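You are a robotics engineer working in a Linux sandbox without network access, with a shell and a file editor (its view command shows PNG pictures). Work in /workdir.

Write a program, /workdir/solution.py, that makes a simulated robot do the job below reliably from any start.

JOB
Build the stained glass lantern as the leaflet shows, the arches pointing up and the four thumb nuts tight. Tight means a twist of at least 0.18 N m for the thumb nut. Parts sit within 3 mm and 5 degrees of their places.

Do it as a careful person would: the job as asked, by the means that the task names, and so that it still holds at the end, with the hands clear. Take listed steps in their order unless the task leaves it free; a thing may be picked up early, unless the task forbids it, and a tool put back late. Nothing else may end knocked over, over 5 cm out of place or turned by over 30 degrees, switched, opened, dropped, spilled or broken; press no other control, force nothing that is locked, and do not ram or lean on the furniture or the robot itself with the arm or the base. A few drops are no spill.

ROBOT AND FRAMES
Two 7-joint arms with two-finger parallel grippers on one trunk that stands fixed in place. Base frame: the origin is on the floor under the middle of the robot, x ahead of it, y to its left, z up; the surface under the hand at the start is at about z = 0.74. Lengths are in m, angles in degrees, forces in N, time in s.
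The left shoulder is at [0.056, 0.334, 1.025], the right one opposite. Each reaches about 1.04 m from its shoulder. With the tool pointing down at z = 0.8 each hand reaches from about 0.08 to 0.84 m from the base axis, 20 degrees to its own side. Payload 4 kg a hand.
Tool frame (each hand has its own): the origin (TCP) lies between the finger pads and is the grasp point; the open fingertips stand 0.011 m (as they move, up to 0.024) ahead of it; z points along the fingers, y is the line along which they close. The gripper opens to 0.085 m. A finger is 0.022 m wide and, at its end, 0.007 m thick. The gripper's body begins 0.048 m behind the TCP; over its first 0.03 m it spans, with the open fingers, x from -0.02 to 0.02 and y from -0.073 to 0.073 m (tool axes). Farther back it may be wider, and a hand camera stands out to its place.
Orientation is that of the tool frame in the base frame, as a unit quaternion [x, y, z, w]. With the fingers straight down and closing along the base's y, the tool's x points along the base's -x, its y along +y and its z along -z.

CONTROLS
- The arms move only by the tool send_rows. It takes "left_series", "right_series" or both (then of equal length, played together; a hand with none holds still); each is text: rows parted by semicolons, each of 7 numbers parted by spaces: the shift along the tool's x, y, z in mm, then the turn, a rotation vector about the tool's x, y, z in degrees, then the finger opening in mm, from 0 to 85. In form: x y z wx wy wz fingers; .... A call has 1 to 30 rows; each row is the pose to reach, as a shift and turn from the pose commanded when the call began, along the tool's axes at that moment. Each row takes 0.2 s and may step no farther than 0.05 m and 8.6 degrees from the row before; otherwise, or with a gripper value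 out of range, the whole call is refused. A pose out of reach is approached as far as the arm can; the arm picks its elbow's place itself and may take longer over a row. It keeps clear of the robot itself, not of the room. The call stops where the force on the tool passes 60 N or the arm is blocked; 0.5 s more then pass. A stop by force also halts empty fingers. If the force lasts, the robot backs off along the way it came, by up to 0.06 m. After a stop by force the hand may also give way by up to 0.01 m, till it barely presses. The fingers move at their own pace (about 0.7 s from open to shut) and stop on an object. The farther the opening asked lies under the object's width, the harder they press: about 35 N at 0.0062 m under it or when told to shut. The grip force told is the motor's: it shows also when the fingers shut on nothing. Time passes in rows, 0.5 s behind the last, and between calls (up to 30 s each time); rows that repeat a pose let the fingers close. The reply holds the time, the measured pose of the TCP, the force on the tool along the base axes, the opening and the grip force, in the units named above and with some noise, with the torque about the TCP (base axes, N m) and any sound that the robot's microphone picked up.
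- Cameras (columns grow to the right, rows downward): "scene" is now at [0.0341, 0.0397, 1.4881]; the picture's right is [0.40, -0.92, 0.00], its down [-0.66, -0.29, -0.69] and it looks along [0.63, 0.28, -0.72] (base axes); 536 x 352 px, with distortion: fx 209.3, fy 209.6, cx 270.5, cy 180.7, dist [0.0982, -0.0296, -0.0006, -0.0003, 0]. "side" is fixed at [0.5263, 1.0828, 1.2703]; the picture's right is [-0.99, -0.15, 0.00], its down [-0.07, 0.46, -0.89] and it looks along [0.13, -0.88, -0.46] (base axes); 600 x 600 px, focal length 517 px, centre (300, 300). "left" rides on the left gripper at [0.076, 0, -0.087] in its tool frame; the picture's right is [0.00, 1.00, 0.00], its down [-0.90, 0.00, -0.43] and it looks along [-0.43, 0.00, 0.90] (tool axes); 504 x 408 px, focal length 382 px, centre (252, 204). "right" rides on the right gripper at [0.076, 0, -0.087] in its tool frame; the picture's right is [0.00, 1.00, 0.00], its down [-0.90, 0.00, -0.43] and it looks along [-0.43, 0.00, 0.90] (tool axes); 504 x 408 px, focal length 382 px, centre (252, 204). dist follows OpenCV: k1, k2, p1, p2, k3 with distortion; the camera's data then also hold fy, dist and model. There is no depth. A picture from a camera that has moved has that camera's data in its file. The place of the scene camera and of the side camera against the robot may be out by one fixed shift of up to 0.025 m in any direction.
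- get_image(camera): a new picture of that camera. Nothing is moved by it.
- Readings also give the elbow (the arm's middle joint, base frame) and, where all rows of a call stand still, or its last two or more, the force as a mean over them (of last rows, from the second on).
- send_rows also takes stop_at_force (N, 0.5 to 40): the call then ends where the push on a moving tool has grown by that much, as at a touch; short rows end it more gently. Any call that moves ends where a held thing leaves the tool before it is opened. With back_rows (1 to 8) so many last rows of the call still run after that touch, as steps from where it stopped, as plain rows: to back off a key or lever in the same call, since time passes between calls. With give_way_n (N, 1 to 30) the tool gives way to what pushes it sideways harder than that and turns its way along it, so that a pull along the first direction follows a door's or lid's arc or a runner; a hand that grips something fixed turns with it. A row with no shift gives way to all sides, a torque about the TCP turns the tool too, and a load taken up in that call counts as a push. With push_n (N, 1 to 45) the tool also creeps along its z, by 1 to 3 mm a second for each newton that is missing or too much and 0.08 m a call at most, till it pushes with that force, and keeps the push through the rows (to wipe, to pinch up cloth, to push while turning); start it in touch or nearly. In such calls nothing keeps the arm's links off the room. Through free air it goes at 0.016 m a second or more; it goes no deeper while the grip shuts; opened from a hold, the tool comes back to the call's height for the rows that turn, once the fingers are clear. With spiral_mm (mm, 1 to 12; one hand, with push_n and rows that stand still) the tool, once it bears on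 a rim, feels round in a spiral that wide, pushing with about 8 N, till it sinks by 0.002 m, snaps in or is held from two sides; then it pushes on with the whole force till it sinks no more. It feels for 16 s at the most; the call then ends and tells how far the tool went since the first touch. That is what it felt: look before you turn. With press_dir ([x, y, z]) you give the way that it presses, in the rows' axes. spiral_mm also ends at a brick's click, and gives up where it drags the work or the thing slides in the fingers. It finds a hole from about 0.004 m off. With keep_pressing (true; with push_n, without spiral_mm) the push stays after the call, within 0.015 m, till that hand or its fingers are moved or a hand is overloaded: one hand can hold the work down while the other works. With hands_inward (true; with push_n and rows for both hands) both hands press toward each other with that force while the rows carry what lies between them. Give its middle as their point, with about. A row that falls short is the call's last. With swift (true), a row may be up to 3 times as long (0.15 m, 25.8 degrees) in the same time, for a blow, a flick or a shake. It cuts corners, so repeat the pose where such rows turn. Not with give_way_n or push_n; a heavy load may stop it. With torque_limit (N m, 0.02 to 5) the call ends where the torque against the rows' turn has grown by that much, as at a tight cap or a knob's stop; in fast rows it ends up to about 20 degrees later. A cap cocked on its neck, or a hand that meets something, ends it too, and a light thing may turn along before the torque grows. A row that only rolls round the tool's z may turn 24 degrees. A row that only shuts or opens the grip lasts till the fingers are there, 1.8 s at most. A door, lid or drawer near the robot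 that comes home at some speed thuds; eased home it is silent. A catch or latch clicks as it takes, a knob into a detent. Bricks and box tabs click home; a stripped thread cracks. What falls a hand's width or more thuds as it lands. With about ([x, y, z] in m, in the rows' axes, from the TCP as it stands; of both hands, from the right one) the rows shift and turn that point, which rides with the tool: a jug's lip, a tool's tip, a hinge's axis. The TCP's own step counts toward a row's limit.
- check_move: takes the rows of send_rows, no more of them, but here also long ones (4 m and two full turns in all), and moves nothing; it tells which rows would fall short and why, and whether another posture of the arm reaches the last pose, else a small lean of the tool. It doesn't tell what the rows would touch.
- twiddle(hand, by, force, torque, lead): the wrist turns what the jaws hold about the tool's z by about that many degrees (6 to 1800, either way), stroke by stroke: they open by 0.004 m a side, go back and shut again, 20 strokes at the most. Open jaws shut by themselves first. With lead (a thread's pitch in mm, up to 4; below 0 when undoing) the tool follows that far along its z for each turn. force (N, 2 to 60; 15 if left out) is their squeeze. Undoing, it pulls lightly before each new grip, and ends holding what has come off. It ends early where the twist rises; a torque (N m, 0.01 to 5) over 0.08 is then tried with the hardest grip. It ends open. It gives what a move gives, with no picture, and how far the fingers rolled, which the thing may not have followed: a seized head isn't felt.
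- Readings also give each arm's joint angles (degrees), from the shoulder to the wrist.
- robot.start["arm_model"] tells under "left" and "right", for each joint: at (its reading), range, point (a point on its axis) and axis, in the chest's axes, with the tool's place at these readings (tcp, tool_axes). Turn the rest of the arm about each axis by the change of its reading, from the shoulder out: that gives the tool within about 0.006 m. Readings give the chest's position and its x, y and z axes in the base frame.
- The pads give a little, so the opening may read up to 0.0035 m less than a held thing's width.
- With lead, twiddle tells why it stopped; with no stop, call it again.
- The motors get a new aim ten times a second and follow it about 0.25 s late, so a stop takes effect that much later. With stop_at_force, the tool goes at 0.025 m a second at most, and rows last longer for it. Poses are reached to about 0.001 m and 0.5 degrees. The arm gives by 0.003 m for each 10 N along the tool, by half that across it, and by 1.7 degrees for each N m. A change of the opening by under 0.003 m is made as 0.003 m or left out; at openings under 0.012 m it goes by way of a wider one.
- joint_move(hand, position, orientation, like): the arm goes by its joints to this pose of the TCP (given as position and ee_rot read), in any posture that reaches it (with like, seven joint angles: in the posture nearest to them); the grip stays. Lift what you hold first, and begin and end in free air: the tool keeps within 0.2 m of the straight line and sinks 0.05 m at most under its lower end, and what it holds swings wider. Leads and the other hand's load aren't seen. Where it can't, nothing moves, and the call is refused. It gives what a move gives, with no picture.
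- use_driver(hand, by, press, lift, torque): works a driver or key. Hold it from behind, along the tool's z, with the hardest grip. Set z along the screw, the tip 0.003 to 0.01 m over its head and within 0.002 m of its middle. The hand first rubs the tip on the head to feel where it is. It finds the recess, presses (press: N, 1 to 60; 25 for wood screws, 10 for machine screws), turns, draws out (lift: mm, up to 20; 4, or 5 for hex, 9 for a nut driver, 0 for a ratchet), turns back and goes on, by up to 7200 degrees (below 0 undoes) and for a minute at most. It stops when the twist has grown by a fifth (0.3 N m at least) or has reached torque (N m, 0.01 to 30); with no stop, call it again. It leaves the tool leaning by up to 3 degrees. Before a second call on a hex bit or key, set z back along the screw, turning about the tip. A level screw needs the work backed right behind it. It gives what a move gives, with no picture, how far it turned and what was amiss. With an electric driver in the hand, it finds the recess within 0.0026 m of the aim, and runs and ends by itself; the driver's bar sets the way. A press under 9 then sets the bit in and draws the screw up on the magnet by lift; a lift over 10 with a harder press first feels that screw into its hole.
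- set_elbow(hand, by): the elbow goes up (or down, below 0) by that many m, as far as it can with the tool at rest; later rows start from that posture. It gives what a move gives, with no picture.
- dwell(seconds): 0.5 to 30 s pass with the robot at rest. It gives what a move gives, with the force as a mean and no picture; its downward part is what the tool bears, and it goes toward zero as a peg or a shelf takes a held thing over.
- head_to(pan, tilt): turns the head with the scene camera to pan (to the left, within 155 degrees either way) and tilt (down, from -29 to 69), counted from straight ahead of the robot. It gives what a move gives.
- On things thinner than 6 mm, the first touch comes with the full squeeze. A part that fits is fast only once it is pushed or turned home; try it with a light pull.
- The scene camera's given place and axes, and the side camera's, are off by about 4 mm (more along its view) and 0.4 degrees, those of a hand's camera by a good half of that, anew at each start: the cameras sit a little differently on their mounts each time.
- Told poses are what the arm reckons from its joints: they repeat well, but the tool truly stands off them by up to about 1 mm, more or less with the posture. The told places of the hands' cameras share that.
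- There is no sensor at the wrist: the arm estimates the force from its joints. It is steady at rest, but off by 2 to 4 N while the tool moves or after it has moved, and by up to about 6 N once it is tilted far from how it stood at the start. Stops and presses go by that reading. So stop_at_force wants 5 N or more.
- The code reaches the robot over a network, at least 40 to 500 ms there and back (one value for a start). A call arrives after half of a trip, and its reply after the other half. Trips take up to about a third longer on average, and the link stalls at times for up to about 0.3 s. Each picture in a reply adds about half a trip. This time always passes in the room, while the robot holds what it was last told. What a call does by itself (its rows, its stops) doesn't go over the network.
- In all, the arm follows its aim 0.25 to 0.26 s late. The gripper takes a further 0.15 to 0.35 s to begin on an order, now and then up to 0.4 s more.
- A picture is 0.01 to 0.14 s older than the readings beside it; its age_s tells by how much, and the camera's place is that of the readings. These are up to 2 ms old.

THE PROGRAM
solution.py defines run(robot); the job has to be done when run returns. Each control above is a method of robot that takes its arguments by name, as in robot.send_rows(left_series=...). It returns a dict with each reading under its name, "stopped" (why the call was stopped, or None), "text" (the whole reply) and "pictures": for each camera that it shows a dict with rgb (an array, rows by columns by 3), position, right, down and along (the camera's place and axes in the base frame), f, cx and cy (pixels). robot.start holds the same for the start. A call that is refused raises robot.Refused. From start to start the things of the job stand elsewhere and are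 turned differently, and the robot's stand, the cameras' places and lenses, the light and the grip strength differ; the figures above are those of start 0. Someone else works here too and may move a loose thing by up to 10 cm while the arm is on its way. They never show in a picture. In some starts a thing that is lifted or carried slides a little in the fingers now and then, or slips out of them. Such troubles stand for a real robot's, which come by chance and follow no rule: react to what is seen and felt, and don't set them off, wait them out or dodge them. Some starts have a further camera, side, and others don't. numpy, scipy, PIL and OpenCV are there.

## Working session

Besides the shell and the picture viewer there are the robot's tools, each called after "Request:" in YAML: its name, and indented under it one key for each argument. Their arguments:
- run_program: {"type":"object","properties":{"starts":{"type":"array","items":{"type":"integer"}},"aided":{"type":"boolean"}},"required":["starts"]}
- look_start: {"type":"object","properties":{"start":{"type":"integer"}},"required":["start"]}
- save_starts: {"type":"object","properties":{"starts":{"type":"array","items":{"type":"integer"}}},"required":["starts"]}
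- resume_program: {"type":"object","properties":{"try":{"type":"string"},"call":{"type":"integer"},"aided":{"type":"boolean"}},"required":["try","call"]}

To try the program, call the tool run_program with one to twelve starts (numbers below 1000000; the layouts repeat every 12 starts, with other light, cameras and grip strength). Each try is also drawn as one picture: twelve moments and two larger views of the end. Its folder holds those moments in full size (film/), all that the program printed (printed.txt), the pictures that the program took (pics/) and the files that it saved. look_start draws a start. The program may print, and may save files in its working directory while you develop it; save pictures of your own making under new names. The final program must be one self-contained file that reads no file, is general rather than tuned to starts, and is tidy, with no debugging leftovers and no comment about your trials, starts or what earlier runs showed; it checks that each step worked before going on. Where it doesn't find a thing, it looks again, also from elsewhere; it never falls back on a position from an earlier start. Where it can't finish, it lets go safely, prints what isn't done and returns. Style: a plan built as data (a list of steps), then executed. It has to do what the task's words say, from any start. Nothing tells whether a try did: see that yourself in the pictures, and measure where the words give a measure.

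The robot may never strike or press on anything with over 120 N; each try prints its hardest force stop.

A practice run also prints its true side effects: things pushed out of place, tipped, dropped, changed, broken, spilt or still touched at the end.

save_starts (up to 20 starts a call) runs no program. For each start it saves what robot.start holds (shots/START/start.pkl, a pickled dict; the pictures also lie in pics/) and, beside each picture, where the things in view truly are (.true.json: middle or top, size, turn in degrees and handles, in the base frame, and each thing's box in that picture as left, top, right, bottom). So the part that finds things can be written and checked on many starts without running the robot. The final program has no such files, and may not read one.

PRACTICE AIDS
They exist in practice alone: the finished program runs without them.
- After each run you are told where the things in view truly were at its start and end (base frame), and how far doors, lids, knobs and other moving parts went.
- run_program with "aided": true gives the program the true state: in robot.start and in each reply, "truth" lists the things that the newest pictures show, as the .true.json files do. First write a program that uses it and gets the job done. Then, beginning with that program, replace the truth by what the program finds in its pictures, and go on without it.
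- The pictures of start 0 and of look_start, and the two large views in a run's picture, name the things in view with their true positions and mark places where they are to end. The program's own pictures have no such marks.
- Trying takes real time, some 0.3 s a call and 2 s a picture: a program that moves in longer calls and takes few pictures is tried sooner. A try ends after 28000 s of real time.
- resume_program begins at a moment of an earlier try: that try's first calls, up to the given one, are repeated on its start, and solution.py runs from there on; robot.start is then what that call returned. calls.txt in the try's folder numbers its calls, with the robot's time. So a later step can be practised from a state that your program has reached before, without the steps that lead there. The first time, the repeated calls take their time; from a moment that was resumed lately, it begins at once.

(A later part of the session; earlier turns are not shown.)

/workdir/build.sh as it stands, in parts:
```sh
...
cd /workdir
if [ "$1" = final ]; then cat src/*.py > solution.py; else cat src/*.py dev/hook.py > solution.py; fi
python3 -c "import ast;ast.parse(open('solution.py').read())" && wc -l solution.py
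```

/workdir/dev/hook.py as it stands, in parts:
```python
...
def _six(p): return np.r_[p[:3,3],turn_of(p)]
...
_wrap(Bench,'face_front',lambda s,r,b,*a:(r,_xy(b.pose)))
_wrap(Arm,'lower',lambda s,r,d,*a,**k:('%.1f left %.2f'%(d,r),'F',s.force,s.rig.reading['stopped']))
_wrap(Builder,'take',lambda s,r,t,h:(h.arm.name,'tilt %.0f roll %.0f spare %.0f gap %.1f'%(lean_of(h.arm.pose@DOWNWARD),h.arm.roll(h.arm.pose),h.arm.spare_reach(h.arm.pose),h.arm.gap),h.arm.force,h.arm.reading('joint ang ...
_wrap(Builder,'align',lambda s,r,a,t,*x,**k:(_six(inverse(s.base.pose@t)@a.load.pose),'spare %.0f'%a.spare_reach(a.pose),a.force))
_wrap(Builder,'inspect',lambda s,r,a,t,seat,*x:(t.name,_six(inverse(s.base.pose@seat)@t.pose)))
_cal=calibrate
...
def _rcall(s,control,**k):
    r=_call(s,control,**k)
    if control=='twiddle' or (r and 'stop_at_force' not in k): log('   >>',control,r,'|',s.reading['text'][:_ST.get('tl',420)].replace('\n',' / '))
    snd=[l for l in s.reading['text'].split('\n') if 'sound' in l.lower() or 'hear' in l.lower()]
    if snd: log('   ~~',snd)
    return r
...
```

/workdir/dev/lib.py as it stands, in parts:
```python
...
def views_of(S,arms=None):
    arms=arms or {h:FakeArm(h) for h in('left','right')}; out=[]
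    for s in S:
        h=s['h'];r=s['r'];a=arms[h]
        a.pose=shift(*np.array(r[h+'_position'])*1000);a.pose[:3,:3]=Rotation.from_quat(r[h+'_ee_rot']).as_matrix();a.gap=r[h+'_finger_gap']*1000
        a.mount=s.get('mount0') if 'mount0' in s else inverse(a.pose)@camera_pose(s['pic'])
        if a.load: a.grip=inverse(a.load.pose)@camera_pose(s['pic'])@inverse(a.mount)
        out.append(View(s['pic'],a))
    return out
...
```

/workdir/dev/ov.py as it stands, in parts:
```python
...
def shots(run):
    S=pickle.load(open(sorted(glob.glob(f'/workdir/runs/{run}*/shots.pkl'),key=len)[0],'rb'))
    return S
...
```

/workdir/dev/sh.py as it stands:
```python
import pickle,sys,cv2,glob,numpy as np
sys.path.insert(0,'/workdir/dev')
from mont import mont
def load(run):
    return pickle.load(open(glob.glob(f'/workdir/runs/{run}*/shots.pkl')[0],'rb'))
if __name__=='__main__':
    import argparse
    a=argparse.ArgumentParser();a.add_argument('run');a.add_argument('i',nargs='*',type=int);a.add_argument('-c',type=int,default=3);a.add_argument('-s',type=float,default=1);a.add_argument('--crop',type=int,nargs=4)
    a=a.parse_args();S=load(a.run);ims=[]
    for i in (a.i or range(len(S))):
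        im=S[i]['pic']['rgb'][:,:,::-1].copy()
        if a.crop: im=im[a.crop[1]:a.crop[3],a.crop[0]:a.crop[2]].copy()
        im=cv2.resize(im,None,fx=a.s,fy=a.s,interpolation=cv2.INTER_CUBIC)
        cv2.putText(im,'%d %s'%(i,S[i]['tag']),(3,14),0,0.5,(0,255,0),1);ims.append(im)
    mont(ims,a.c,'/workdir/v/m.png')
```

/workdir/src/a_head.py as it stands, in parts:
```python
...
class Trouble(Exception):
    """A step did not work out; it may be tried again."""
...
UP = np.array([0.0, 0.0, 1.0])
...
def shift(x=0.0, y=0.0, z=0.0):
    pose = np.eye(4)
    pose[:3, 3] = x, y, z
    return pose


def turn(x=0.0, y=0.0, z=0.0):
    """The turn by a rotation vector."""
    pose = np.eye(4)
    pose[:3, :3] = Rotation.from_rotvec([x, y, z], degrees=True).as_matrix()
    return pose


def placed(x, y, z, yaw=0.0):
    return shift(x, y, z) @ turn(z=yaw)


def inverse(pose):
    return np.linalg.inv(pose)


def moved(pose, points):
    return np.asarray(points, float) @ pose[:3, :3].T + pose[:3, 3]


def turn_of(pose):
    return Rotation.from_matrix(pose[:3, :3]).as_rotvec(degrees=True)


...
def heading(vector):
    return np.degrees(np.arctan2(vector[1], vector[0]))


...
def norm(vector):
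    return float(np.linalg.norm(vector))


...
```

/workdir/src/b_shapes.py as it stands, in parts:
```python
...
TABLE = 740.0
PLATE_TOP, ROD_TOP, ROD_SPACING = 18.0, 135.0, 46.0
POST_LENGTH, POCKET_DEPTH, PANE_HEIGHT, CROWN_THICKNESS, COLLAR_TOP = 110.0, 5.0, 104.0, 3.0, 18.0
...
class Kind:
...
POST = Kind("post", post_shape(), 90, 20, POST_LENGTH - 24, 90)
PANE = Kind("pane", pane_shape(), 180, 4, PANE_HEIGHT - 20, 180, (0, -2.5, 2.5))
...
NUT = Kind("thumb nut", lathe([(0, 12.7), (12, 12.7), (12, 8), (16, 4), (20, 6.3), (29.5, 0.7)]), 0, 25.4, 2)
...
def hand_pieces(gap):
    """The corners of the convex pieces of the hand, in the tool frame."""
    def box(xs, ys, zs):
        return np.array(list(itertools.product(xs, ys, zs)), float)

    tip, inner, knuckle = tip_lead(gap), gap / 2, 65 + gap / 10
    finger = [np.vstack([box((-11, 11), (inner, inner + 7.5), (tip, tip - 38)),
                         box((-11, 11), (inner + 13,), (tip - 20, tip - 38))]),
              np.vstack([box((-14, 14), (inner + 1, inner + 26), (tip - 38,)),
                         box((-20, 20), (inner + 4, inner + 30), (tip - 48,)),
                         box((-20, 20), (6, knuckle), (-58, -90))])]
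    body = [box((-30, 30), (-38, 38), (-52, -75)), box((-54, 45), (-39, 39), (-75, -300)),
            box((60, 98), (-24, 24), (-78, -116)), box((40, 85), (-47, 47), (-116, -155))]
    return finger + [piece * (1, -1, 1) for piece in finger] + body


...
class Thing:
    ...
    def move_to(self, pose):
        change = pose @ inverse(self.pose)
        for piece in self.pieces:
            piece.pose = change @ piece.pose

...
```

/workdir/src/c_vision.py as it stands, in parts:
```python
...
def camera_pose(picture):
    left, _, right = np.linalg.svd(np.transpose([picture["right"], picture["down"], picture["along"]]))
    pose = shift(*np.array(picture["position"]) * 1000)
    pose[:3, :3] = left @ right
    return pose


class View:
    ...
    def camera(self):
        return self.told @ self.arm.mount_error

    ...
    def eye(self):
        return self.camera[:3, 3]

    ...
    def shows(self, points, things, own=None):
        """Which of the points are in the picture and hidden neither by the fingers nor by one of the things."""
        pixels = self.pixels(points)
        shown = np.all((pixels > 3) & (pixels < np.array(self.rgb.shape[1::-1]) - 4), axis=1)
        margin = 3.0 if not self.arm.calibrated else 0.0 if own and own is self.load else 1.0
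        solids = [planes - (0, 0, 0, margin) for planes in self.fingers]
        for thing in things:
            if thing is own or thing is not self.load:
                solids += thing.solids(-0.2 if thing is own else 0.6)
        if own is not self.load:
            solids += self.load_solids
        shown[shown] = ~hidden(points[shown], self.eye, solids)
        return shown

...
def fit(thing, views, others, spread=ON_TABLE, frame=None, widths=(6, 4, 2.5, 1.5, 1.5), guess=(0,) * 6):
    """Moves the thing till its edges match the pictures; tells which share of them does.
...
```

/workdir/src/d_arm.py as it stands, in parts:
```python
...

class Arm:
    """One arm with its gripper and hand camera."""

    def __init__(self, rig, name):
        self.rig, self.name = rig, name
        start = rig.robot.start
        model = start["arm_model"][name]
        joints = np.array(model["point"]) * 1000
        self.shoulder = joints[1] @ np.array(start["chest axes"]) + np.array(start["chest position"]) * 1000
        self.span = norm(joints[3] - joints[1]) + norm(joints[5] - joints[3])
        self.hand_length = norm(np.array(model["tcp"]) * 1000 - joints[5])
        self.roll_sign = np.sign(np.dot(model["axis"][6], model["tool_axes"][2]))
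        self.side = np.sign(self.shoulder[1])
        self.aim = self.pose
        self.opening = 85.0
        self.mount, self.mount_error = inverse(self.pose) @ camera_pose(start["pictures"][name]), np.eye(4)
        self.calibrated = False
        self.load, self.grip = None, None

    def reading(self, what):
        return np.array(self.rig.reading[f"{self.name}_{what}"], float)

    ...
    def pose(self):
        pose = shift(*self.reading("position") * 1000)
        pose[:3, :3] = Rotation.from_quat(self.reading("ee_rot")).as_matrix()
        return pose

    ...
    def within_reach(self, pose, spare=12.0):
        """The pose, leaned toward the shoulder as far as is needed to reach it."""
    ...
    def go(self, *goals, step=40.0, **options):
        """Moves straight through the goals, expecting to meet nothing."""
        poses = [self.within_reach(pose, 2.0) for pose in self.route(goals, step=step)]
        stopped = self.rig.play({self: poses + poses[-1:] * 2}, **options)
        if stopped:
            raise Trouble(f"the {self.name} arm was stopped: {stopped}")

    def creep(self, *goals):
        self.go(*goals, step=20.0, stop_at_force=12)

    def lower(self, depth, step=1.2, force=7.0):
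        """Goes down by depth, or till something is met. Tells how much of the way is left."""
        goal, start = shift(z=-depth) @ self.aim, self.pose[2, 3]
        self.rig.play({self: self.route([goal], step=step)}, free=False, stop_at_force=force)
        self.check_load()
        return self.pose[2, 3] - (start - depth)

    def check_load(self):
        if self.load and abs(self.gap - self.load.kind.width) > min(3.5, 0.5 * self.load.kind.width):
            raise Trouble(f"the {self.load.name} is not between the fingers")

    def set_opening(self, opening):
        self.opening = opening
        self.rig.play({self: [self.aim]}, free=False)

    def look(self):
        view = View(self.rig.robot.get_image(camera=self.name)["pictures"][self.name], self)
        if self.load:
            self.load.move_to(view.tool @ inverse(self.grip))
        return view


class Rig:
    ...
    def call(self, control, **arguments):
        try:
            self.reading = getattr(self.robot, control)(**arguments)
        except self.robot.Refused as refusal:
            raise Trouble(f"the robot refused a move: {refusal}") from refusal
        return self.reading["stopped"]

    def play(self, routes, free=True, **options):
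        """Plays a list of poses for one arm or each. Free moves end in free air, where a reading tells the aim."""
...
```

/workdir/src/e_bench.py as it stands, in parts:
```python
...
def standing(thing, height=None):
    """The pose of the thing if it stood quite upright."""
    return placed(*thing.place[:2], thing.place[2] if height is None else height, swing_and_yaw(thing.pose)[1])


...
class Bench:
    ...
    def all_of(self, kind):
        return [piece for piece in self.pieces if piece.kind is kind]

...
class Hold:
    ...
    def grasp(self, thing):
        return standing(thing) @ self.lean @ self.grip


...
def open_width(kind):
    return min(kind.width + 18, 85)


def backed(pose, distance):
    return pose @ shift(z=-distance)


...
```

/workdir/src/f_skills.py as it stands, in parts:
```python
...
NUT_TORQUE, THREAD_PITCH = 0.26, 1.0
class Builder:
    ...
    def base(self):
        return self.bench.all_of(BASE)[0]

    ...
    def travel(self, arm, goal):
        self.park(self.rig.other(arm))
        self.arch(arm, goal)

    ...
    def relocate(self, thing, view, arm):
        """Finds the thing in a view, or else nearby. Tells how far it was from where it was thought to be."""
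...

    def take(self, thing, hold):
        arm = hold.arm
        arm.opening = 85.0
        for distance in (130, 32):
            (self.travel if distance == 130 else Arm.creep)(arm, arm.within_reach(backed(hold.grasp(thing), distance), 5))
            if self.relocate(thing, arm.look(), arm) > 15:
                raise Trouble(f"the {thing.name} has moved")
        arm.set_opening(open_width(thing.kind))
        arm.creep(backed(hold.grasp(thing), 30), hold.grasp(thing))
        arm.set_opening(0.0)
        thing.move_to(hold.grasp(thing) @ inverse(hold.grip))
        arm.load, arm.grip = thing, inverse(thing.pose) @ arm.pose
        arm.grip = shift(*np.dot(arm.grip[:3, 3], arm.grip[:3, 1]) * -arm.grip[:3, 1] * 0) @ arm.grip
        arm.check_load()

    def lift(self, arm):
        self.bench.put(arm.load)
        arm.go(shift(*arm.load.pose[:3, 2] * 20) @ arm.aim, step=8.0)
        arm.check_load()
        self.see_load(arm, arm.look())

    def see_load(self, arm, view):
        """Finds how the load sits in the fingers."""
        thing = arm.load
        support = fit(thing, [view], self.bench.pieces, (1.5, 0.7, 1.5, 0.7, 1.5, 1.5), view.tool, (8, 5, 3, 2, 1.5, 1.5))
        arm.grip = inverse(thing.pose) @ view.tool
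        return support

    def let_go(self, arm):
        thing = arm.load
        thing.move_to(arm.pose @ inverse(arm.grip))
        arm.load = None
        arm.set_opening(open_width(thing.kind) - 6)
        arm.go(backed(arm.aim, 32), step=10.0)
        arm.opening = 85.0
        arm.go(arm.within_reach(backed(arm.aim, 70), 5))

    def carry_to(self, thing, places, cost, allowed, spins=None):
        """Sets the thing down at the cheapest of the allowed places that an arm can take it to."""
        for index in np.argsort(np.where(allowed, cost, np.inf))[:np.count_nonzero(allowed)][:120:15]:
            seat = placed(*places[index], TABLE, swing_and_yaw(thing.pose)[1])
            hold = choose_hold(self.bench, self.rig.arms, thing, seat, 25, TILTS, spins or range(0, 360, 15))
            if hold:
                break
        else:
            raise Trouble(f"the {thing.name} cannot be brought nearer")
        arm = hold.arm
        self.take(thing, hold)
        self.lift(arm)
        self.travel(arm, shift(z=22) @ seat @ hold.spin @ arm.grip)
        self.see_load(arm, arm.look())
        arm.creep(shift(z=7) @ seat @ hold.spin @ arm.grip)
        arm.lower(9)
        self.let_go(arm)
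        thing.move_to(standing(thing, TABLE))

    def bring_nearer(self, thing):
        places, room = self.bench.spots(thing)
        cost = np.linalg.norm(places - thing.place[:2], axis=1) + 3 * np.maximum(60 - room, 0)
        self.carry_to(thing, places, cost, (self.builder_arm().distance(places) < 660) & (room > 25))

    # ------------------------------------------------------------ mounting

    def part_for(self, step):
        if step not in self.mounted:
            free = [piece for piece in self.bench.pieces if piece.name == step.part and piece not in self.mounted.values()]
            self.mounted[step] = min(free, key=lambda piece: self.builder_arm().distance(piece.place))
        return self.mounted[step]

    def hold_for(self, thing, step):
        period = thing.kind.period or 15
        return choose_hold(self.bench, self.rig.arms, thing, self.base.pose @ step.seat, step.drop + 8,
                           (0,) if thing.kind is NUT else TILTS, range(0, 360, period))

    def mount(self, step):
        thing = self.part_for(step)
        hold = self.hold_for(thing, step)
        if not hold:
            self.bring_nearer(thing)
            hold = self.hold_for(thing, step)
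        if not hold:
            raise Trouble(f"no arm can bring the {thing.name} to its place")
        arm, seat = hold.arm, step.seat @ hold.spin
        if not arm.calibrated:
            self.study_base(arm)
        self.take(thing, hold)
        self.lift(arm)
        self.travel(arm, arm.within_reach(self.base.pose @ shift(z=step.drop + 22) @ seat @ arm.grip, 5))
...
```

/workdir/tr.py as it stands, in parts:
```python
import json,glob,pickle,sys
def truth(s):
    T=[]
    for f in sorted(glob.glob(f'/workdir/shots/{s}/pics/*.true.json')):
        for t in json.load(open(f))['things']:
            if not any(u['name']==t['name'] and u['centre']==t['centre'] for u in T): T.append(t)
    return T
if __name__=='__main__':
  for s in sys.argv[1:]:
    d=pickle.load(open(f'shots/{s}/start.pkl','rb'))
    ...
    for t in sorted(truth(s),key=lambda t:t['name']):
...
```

View /workdir/v/m.png

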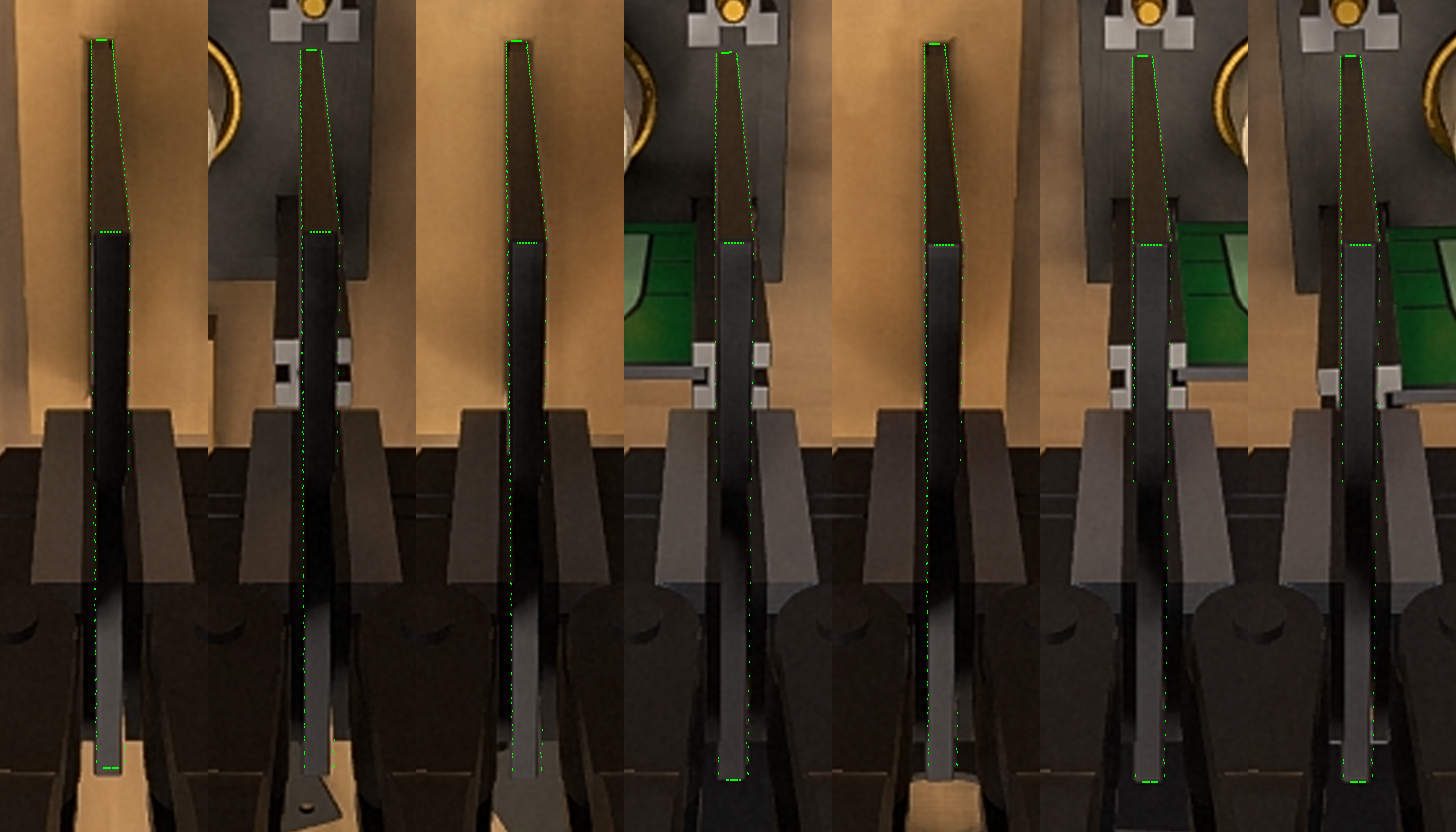

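```bash
cd /workdir; cat > /tmp/t3.py <<'E'
exec(open('/workdir/dev/ov.py').read().split("if __name__")[0])
S=shots('010')
for h in ('left','right'):
    A=[];B=[];I=[];RR=[]
    for i,s in enumerate(S):
        if s['h']!=h: continue
        r=s['r'];R=Rotation.from_quat(r[h+'_ee_rot']).as_matrix();p=np.array(r[h+'_position'])*1000
        C=camera_pose(s['pic'])
        A.append(np.hstack([R,np.eye(3)]));B.append(C[:3,3]-p);I.append(i);P=np.eye(4);P[:3,:3]=R;RR.append(turn_of(inverse(P)@C))
    x=np.linalg.lstsq(np.vstack(A),np.hstack(B),rcond=None)[0]
    res=(np.vstack(A)@x-np.hstack(B)).reshape(-1,3)
    print(h,x,'res',res.std(0),'rot sd',np.std(RR,0))
    x=np.linalg.lstsq(np.vstack(A)[:,:3],np.hstack(B),rcond=None)[0]
    res0=(np.vstack(A)[:,:3]@x-np.hstack(B)).reshape(-1,3); print('  tool only',x,res0.std(0))
    if h=='left':
        for k in list(range(0,16))+list(range(50,58)): print(I[k],'yaw %.0f'%heading(A[k][:,0]),res[k],res0[k])
E
python3 /tmp/t3.py; cat runs/011_start10/log.txt | cut -c1-200 | tail -8
```

```text
left [ 75.73  -0.02 -86.91  -0.24   1.2    0.6 ] res [0.21 0.22 0.21] rot sd [0.08 0.08 0.06]
  tool only [ 75.33  -0.86 -87.51] [0.56 0.39 0.23]
0 yaw 0 [-0.08 -0.07  0.21] [-0.45 -0.43 -0.02]
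2 yaw -0 [ 0.07  0.31 -0.17] [-0.34 -0.06 -0.49]
4 yaw 0 [ 0.38 -0.16 -0.45] [-0.07 -0.53 -0.88]
6 yaw -0 [ 0.09 -0.05  0.16] [-0.36 -0.42 -0.26]
8 yaw 0 [-0.37  0.22  0.06] [-0.79 -0.15 -0.26]
10 yaw 0 [-0.19  0.03  0.27] [-0.56 -0.34  0.04]
12 yaw -28 [ 0.   -0.22  0.08] [ 0.29 -0.49  0.07]
13 yaw -158 [-0.1  -0.1   0.13] [ 0.83 -1.93  0.12]
14 yaw -93 [-0.16 -0.31  0.11] [ 0.94 -1.17  0.11]
15 yaw -28 [-0.1 -0.1 -0. ] [ 0.18 -0.37 -0.01]
16 yaw 37 [-0.04 -0.18  0.31] [-0.62 -0.96  0.31]
17 yaw 102 [-0.1  -0.02  0.07] [-0.59 -1.79  0.06]
18 yaw -12 [ 0.08  0.14 -0.17] [ 0.1  -0.17 -0.17]
19 yaw -12 [ 0.08  0.14 -0.37] [ 0.1  -0.17 -0.37]
20 yaw -147 [0.09 0.17 0.31] [ 1.13 -1.51  0.31]
21 yaw 123 [0.4  0.1  0.07] [ 0.16 -1.9   0.07]
82 yaw -88 [-0.1  -0.03 -0.08] [ 0.96 -0.82 -0.07]
83 yaw -87 [-0.1   0.35 -0.14] [ 0.96 -0.43 -0.13]
84 yaw -88 [-0.3   0.27  0.08] [ 0.77 -0.51  0.08]
85 yaw -88 [-0.1   0.24 -0.08] [ 0.97 -0.53 -0.09]
86 yaw -88 [-0.06 -0.16 -0.29] [ 1.   -0.93 -0.29]
87 yaw -90 [ 0.08  0.14 -0.27] [ 1.16 -0.65 -0.27]
88 yaw -90 [ 0.2  -0.1  -0.31] [ 1.28 -0.9  -0.32]
89 yaw -90 [ 0.07 -0.47  0.39] [ 1.16 -1.28  0.39]
right [ 75.81   0.11 -86.98  -0.35  -0.67   0.85] res [0.21 0.23 0.24] rot sd [0.07 0.06 0.05]
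  tool only [ 75.56   0.63 -87.84] [0.32 0.34 0.3 ]
r(0, 0, 0.4)   aim [-0.  -0.   0.  -0.  -0.   0.4] | reply [-0.2 -1.1 -0.2  0.   0.  -0.4] | pic [-0.12 -1.02 -0.01 -0.   -0.01 -0.37] | later [-0.12 -1.02 -0.01 -0.   -0.01 -0.37]
r(0, 0, -0.4)  aim [-0. -0.  0. -0. -0. -0.] | reply [-0.2 -1.1 -0.2  0.   0.   0. ] | pic [-0.12 -1.02 -0.01 -0.   -0.01  0.03] | later [-0.12 -1.02 -0.01 -0.   -0.01  0.02]
(0, 0, 20)     aim [-0. -0. 20. -0. -0. -0.] | reply [ 0.04 -0.84  0.1   0.    0.    0.  ] | pic [ 0.1  -0.65 -0.31 -0.   -0.01  0.01] | later [ 0.13 -0.64 -0.4  -0.   -0.    0.01]
(0, 0, -20)    aim [-0. -0.  0. -0. -0. -0.] | reply [-0.  -0.7 -0.3  0.   0.   0. ] | pic [ 0.22 -0.53 -0.4  -0.02  0.01  0.  ] | later [ 0.18 -0.55 -0.31 -0.01 -0.01  0.  ]
(0, 30, 0)     aim [-0. 30.  0. -0. -0. -0.] | reply [-0.24 -1.    0.06  0.    0.    0.  ] | pic [-0.29 -0.74 -0.16  0.01 -0.01 -0.  ] | later [-0.27 -0.8  -0.15  0.   -0.01 -0.  ]
(0, -30, 0)    aim [-0. -0.  0. -0. -0. -0.] | reply [-0.5 -0.7 -0.   0.   0.   0. ] | pic [ 0.11 -0.38 -0.46 -0.04  0.03  0.01] | later [ 0.08 -0.46 -0.21 -0.01 -0.01  0.01]
(30, 0, 0)     aim [30. -0. -0. -0. -0. -0.] | reply [-0.3  -0.76  0.34  0.    0.    0.  ] | pic [-0.19 -0.74  0.1  -0.01 -0.03 -0.  ] | later [-0.35 -0.63  0.02 -0.01 -0.01  0.01]
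(-30, 0, 0)    aim [-0.  0.  0. -0. -0. -0.] | reply [-0.2 -0.8 -0.   0.   0.   0. ] | pic [-0.08 -0.69  0.01 -0.01  0.01  0.01] | later [-0.02 -0.69 -0.01 -0.01 -0.01  0.01]
```

```bash
cd /workdir; cat > /tmp/t4.py <<'E'
exec(open('/workdir/dev/lib.py').read())
import os
for d in sorted(os.listdir('shots'),key=int):
    st=pickle.load(open(f'shots/{d}/start.pkl','rb')); out=[]
    for h in('left','right'):
        P=shift(*np.array(st[h+'_position'])*1000);P[:3,:3]=Rotation.from_quat(st[h+'_ee_rot']).as_matrix()
        p=st['pictures'][h];M=inverse(P)@camera_pose(p); out.append(np.r_[M[:3,3],turn_of(M),p['f'],p['rgb'].shape[:2]])
    print(d,*[o.round(1) for o in out])
E
python3 /tmp/t4.py | head -30
```

```text
0 [ 75.3   1.  -87.3 -19.9 -19.9  88.3 382.3 408.  504. ] [ 76.   -0.7 -87.8 -19.9 -19.9  88.4 382.3 408.  504. ]
1 [ 75.6   1.3 -87.6 -20.  -20.   88.3 382.3 408.  504. ] [ 76.   -0.7 -87.8 -20.  -20.   88.4 382.3 408.  504. ]
2 [ 76.3   0.4 -87.4 -20.  -20.   88.4 382.3 408.  504. ] [ 75.4  -0.4 -87.5 -20.  -20.   88.3 382.3 408.  504. ]
3 [ 75.5   1.2 -87.5 -20.1 -19.8  88.5 382.3 408.  504. ] [ 76.   -0.7 -88.2 -20.  -19.8  88.4 382.3 408.  504. ]
4 [ 74.9  -0.5 -87.3 -19.9 -19.9  88.4 382.3 408.  504. ] [ 76.    0.5 -87.4 -20.  -19.9  88.4 382.3 408.  504. ]
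5 [ 74.3  -0.4 -87.2 -19.9 -19.9  88.3 382.3 408.  504. ] [ 76.2   0.4 -87.8 -20.  -19.9  88.3 382.3 408.  504. ]
6 [ 74.2  -0.2 -87.8 -20.  -20.   88.3 382.3 408.  504. ] [ 76.3   0.7 -88.  -20.  -20.1  88.4 382.3 408.  504. ]
7 [ 75.5   0.6 -87.5 -20.  -19.9  88.4 382.3 408.  504. ] [ 75.9  -0.3 -87.7 -20.1 -19.9  88.4 382.3 408.  504. ]
8 [ 76.8  -0.1 -87.5 -19.9 -20.   88.5 382.3 408.  504. ] [ 74.9  -0.4 -87.7 -19.9 -20.   88.4 382.3 408.  504. ]
9 [ 75.   -1.2 -87.6 -19.8 -20.   88.3 382.3 408.  504. ] [ 76.    0.4 -87.6 -19.9 -19.9  88.4 382.3 408.  504. ]
10 [ 75.7   1.3 -87.7 -20.1 -20.   88.4 382.3 408.  504. ] [ 75.8  -0.8 -87.9 -20.1 -20.   88.4 382.3 408.  504. ]
11 [ 74.8  -0.6 -87.3 -20.  -20.   88.3 382.3 408.  504. ] [ 76.3   0.4 -87.7 -20.  -19.9  88.3 382.3 408.  504. ]
```

```bash
cd /workdir; python3 - <<'E'
def sub(f,a,b,n=1):
    s=open(f).read(); assert a in s,(f,a); open(f,'w').write(s.replace(a,b) if n==0 else s.replace(a,b,n))
f='src/d_arm.py'
sub(f,"""        self.aim = self.pose
        self.opening = 85.0
        self.mount, self.mount_error = inverse(self.pose) @ camera_pose(start["pictures"][name]), np.eye(4)
""","""        self.offset, camera = np.zeros(3), camera_pose(start["pictures"][name])
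        self.offset = camera[:3, 3] - moved(self.pose, HAND_CAMERA)
        self.mount, self.mount_error = inverse(self.pose) @ camera, np.eye(4)
        self.aim, self.opening = self.pose, 85.0
""")
sub(f,"""        pose = shift(*self.reading("position") * 1000)
""","""        \"\"\"The pose of the tool, shifted so that it agrees with the told place of the camera.\"\"\"
        pose = shift(*self.reading("position") * 1000 + self.offset)
""")
sub(f,"class Arm:","HAND_CAMERA = (76, 0, -87)\n\n\nclass Arm:")
f='src/c_vision.py'
sub(f,"""        margin = 3.0 if not self.arm.calibrated else 0.0 if own and own is self.load else 1.0
        solids = [planes - (0, 0, 0, margin) for planes in self.fingers]
""","""        margin = 3.0 if not self.arm.calibrated else -0.3 if own and own is self.load else 1.0
        solids = [planes - (0, 0, 0, margin) for planes in self.fingers]
""")
f='src/b_shapes.py'
sub(f,"body = [box((-30, 30), (-38, 38), (-52, -75)),","body = [box((-30, 28), (-38, 38), (-52, -75)),")
f='src/f_skills.py'
s=open(f).read()
a=s.index("    def take(self, thing, hold):"); b=s.index("    def let_go(self, arm):")
s=s[:a]+'''    def take(self, thing, hold):
        arm = hold.arm
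        arm.opening = 85.0
        for distance in (130, 32):
            (self.travel if distance == 130 else Arm.creep)(arm, arm.within_reach(backed(hold.grasp(thing), distance), 5))
            if self.relocate(thing, arm.look(), arm) > 15:
                raise Trouble(f"the {thing.name} has moved")
        arm.set_opening(open_width(thing.kind))
        arm.creep(backed(hold.grasp(thing), 30), hold.grasp(thing))
        arm.set_opening(0.0)
        x, _, z = moved(inverse(hold.grasp(thing)), arm.pose[:3, 3])
        arm.load, arm.grip = thing, hold.grip @ shift(x, 0, z)
        arm.check_load()

    def lift(self, arm):
        self.bench.put(arm.load)
        arm.go(shift(*(arm.aim @ inverse(arm.grip))[:3, 2] * 20) @ arm.aim, step=8.0)
        arm.check_load()

    def see_load(self, arm, view):
        """Finds how the load sits in the fingers."""
        thing = arm.load
        support = fit(thing, [view], self.bench.pieces, (2, 0.6, 2, 0.3, 2, 0.3), view.tool, (8, 5, 3, 2, 1.5, 1.5))
        arm.grip = inverse(thing.pose) @ view.tool
        return support

'''+s[b:]
a=s.index("        self.take(thing, hold)\n        self.lift(arm)\n        self.travel(arm, arm.within_reach(self.base.pose @ shift(z=step.drop + 22)")
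s=s[:a]+'''        self.take(thing, hold)
        self.lift(arm)
        self.insert(arm, seat, step.drop)
        if thing.kind is NUT:
            self.screw_on(arm)
        self.let_go(arm)
        self.bench.put(thing, self.base)
        self.inspect(arm, thing, seat)

    def see_base(self, view):
        self.base.move_to(standing(self.base, TABLE))
        return fit(self.base, [view], self.bench.pieces, (2, 2, 0.7, 0, 0, 1), widths=(6, 3, 2, 1.5))

    def entry(self, view, kind, seat, height):
        """Where a part must be at this height above its seat; a pane goes by the grooves, for the posts have play."""
        goal = self.base.pose @ shift(z=height) @ seat
        if kind is not PANE:
            return goal
        grooves = []
        for side in (-1, 1):
            groove = moved(self.base.pose @ seat, (40 * side, 0, POST_TOP - PLATE_TOP))
            post = min(self.bench.all_of(POST), key=lambda post: norm(moved(post.pose, POST_LENGTH * UP) - groove))
            upright = self.base.pose @ placed(*moved(seat, (ROD_SPACING * side, 0, -POCKET_DEPTH)))
            post.move_to(upright)
            fit(post, [view], self.bench.pieces, (0.5, 0.5, 0.5, 0.1, 0.1, 3), upright @ shift(z=POST_LENGTH), (4, 3, 2, 1.5))
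            grooves.append(moved(post.pose @ inverse(upright), groove))
        return placed(*np.mean(grooves, axis=0)[:2], goal[2, 3], heading(grooves[1] - grooves[0]))

    def align(self, arm, seat, height):
        """Brings the load above its seat, till one picture shows both as they should be."""
        arm.creep(self.base.pose @ shift(z=height + 6) @ seat @ arm.grip)
        for attempt in range(6):
            view = arm.look()
            self.see_base(view)
            goal = self.entry(view, arm.load.kind, seat, height)
            error = inverse(arm.load.pose) @ goal
            square = norm(turn_of(error)[:2]) < 0.6 and abs(turn_of(error)[2]) < 0.4
            if square and norm(error[:2, 3]) < 0.25 + 0.05 * attempt and abs(error[2, 3]) < 1.2:
                return
            correction = shift(*goal[:3, 3] - arm.load.place) if square else goal @ inverse(arm.load.pose)
            arm.go(shift(z=5) @ correction @ arm.aim, correction @ arm.aim, step=6.0, free=False)

    def insert(self, arm, seat, drop):
        for _ in range(4):
            beside = shift(*seat[:2, 3] * (1.3 if arm.load.kind in (POST, PANE) else 0), drop + 22) @ seat
            self.travel(arm, arm.within_reach(self.base.pose @ beside @ arm.grip, 5))
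            self.see_load(arm, arm.look())
            arm.go(arm.within_reach(self.base.pose @ shift(z=drop + 22) @ seat @ arm.grip, 5), step=20.0)
            self.align(arm, seat, drop + 3)
            start, left = arm.aim, (inverse(self.base.pose @ seat) @ arm.load.pose)[2, 3]
            if arm.load.kind is NUT:
                return arm.lower(12)
            first = min(12, left + 1.5)
            left += arm.lower(first) - first
            if left > drop - 4:
                arm.go(start, step=5.0)
                continue
            if left > 10:
                left = arm.lower(left - 7, step=5.0, force=12) + 7
            if left > 1:
                left = arm.lower(left + 1.5) - 1.5
            return left
        raise Trouble(f"the {arm.load.name} does not go in")

    def screw_on(self, arm):
        for _ in range(4):
            self.rig.call("twiddle", hand=arm.name, by=1800, force=15, torque=NUT_TORQUE, lead=THREAD_PITCH)
            arm.aim = arm.pose
            if "twist" in self.rig.reading["text"]:
                break

    def inspect(self, arm, thing, seat):
        view = arm.look()
        thing.move_to(self.base.pose @ seat)
        self.see_base(view)
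        support = fit(thing, [view], self.bench.pieces, (1.5, 1.5, 2, 1, 1, 2), widths=(8, 5, 3, 2, 1.5))
        error = inverse(self.base.pose @ seat) @ thing.pose
        thing.move_to(self.base.pose @ seat)
        return support, error
'''
open(f,'w').write(s)
f='dev/hook.py'
sub(f,"lambda s,r,a,t,*x,**k:(_six(inverse(s.base.pose@t)@a.load.pose),","lambda s,r,a,t,h,*x,**k:(_six(inverse(s.base.pose@shift(z=h)@t)@a.load.pose),")
sub(f,"(t.name,_six(inverse(s.base.pose@seat)@t.pose)))","(t.name,_six(r[1])))")
sub(f,"s.force,s.rig.reading['stopped']))","s.force,bool(s.rig.reading['stopped'])))")
sub(f,"_ST.get('tl',420)","_ST.get('tl',1500)")
f='dev/lib.py'
sub(f,"else inverse(a.pose)@camera_pose(s['pic'])","else shift(76,0,-87)@turn(-19.97,-19.97,88.37)")
E
./build.sh
```

```text
1306 solution.py
```

Request:
run_program:
  starts: [10]

```text
start 10: the program ran to its end; ended at 1537 s after 458 calls; force stops 0; side effects: none; picture: runs/012_start10/film.png
truly, at the start (base frame, m): lantern base middle [0.548, 0.075, 0.807], turned 93.0 degrees; corner post middle [0.516, -0.066, 0.801], turned -111.0 degrees; corner post middle [0.492, -0.128, 0.801], turned -111.0 degrees; corner post middle [0.577, -0.09, 0.801], turned -111.0 degrees; corner post middle [0.553, -0.152, 0.801], turned -111.0 degrees; candle middle [0.705, -0.071, 0.765], turned 178.0 degrees; blue pane middle [0.653, 0.215, 0.798], turned -90.0 degrees; red pane middle [0.549, 0.215, 0.798], turned -90.0 degrees; green pane middle [0.705, 0.215, 0.798], turned -90.0 degrees; yellow pane middle [0.601, 0.215, 0.798], turned -90.0 degrees; crown plate middle [0.546, 0.413, 0.749], turned -156.0 degrees; lantern roof middle [0.821, 0.011, 0.775], turned -64.0 degrees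; thumb nut middle [0.708, -0.244, 0.754], turned -61.0 degrees; thumb nut middle [0.58, -0.292, 0.754], turned 143.0 degrees; thumb nut middle [0.882, -0.123, 0.754], turned 153.0 degrees; thumb nut middle [0.694, 0.027, 0.754], turned 66.0 degrees
truly, at the end (base frame, m): lantern base middle [0.548, 0.075, 0.807], turned 93.0 degrees; corner post middle [0.595, 0.031, 0.808], turned -87.0 degrees; corner post middle [0.592, 0.123, 0.808], turned -87.0 degrees; corner post middle [0.5, 0.119, 0.808], turned -87.0 degrees; corner post middle [0.503, 0.027, 0.808], turned -87.0 degrees; candle middle [0.548, 0.076, 0.783], turned -177.0 degrees; blue pane middle [0.593, 0.078, 0.81], turned -88.0 degrees; red pane middle [0.545, 0.121, 0.81], turned 2.0 degrees; green pane middle [0.502, 0.073, 0.81], turned -88.0 degrees; yellow pane middle [0.55, 0.029, 0.81], turned 2.0 degrees; crown plate middle [0.548, 0.075, 0.872], turned -177.0 degrees; lantern roof middle [0.795, -0.004, 0.775], turned -65.0 degrees; thumb nut middle [0.499, 0.119, 0.881], turned -38.0 degrees; thumb nut middle [0.591, 0.123, 0.881], turned 143.0 degrees; thumb nut middle [0.504, 0.027, 0.881], turned -150.0 degrees; thumb nut middle [0.596, 0.031, 0.881], turned -19.0 degrees
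    arm.go(*ends, goal)
    ~~~~~~^^^^^^^^^^^^^
  File "solution.py", line 634, in go
    raise Trouble(f"the {self.name} arm was stopped: {stopped}")
<run_path>.Trouble: the left arm was stopped: stopped in row 5 (left hand): the held thing left the tool; the commanded pose is now the measured one
```

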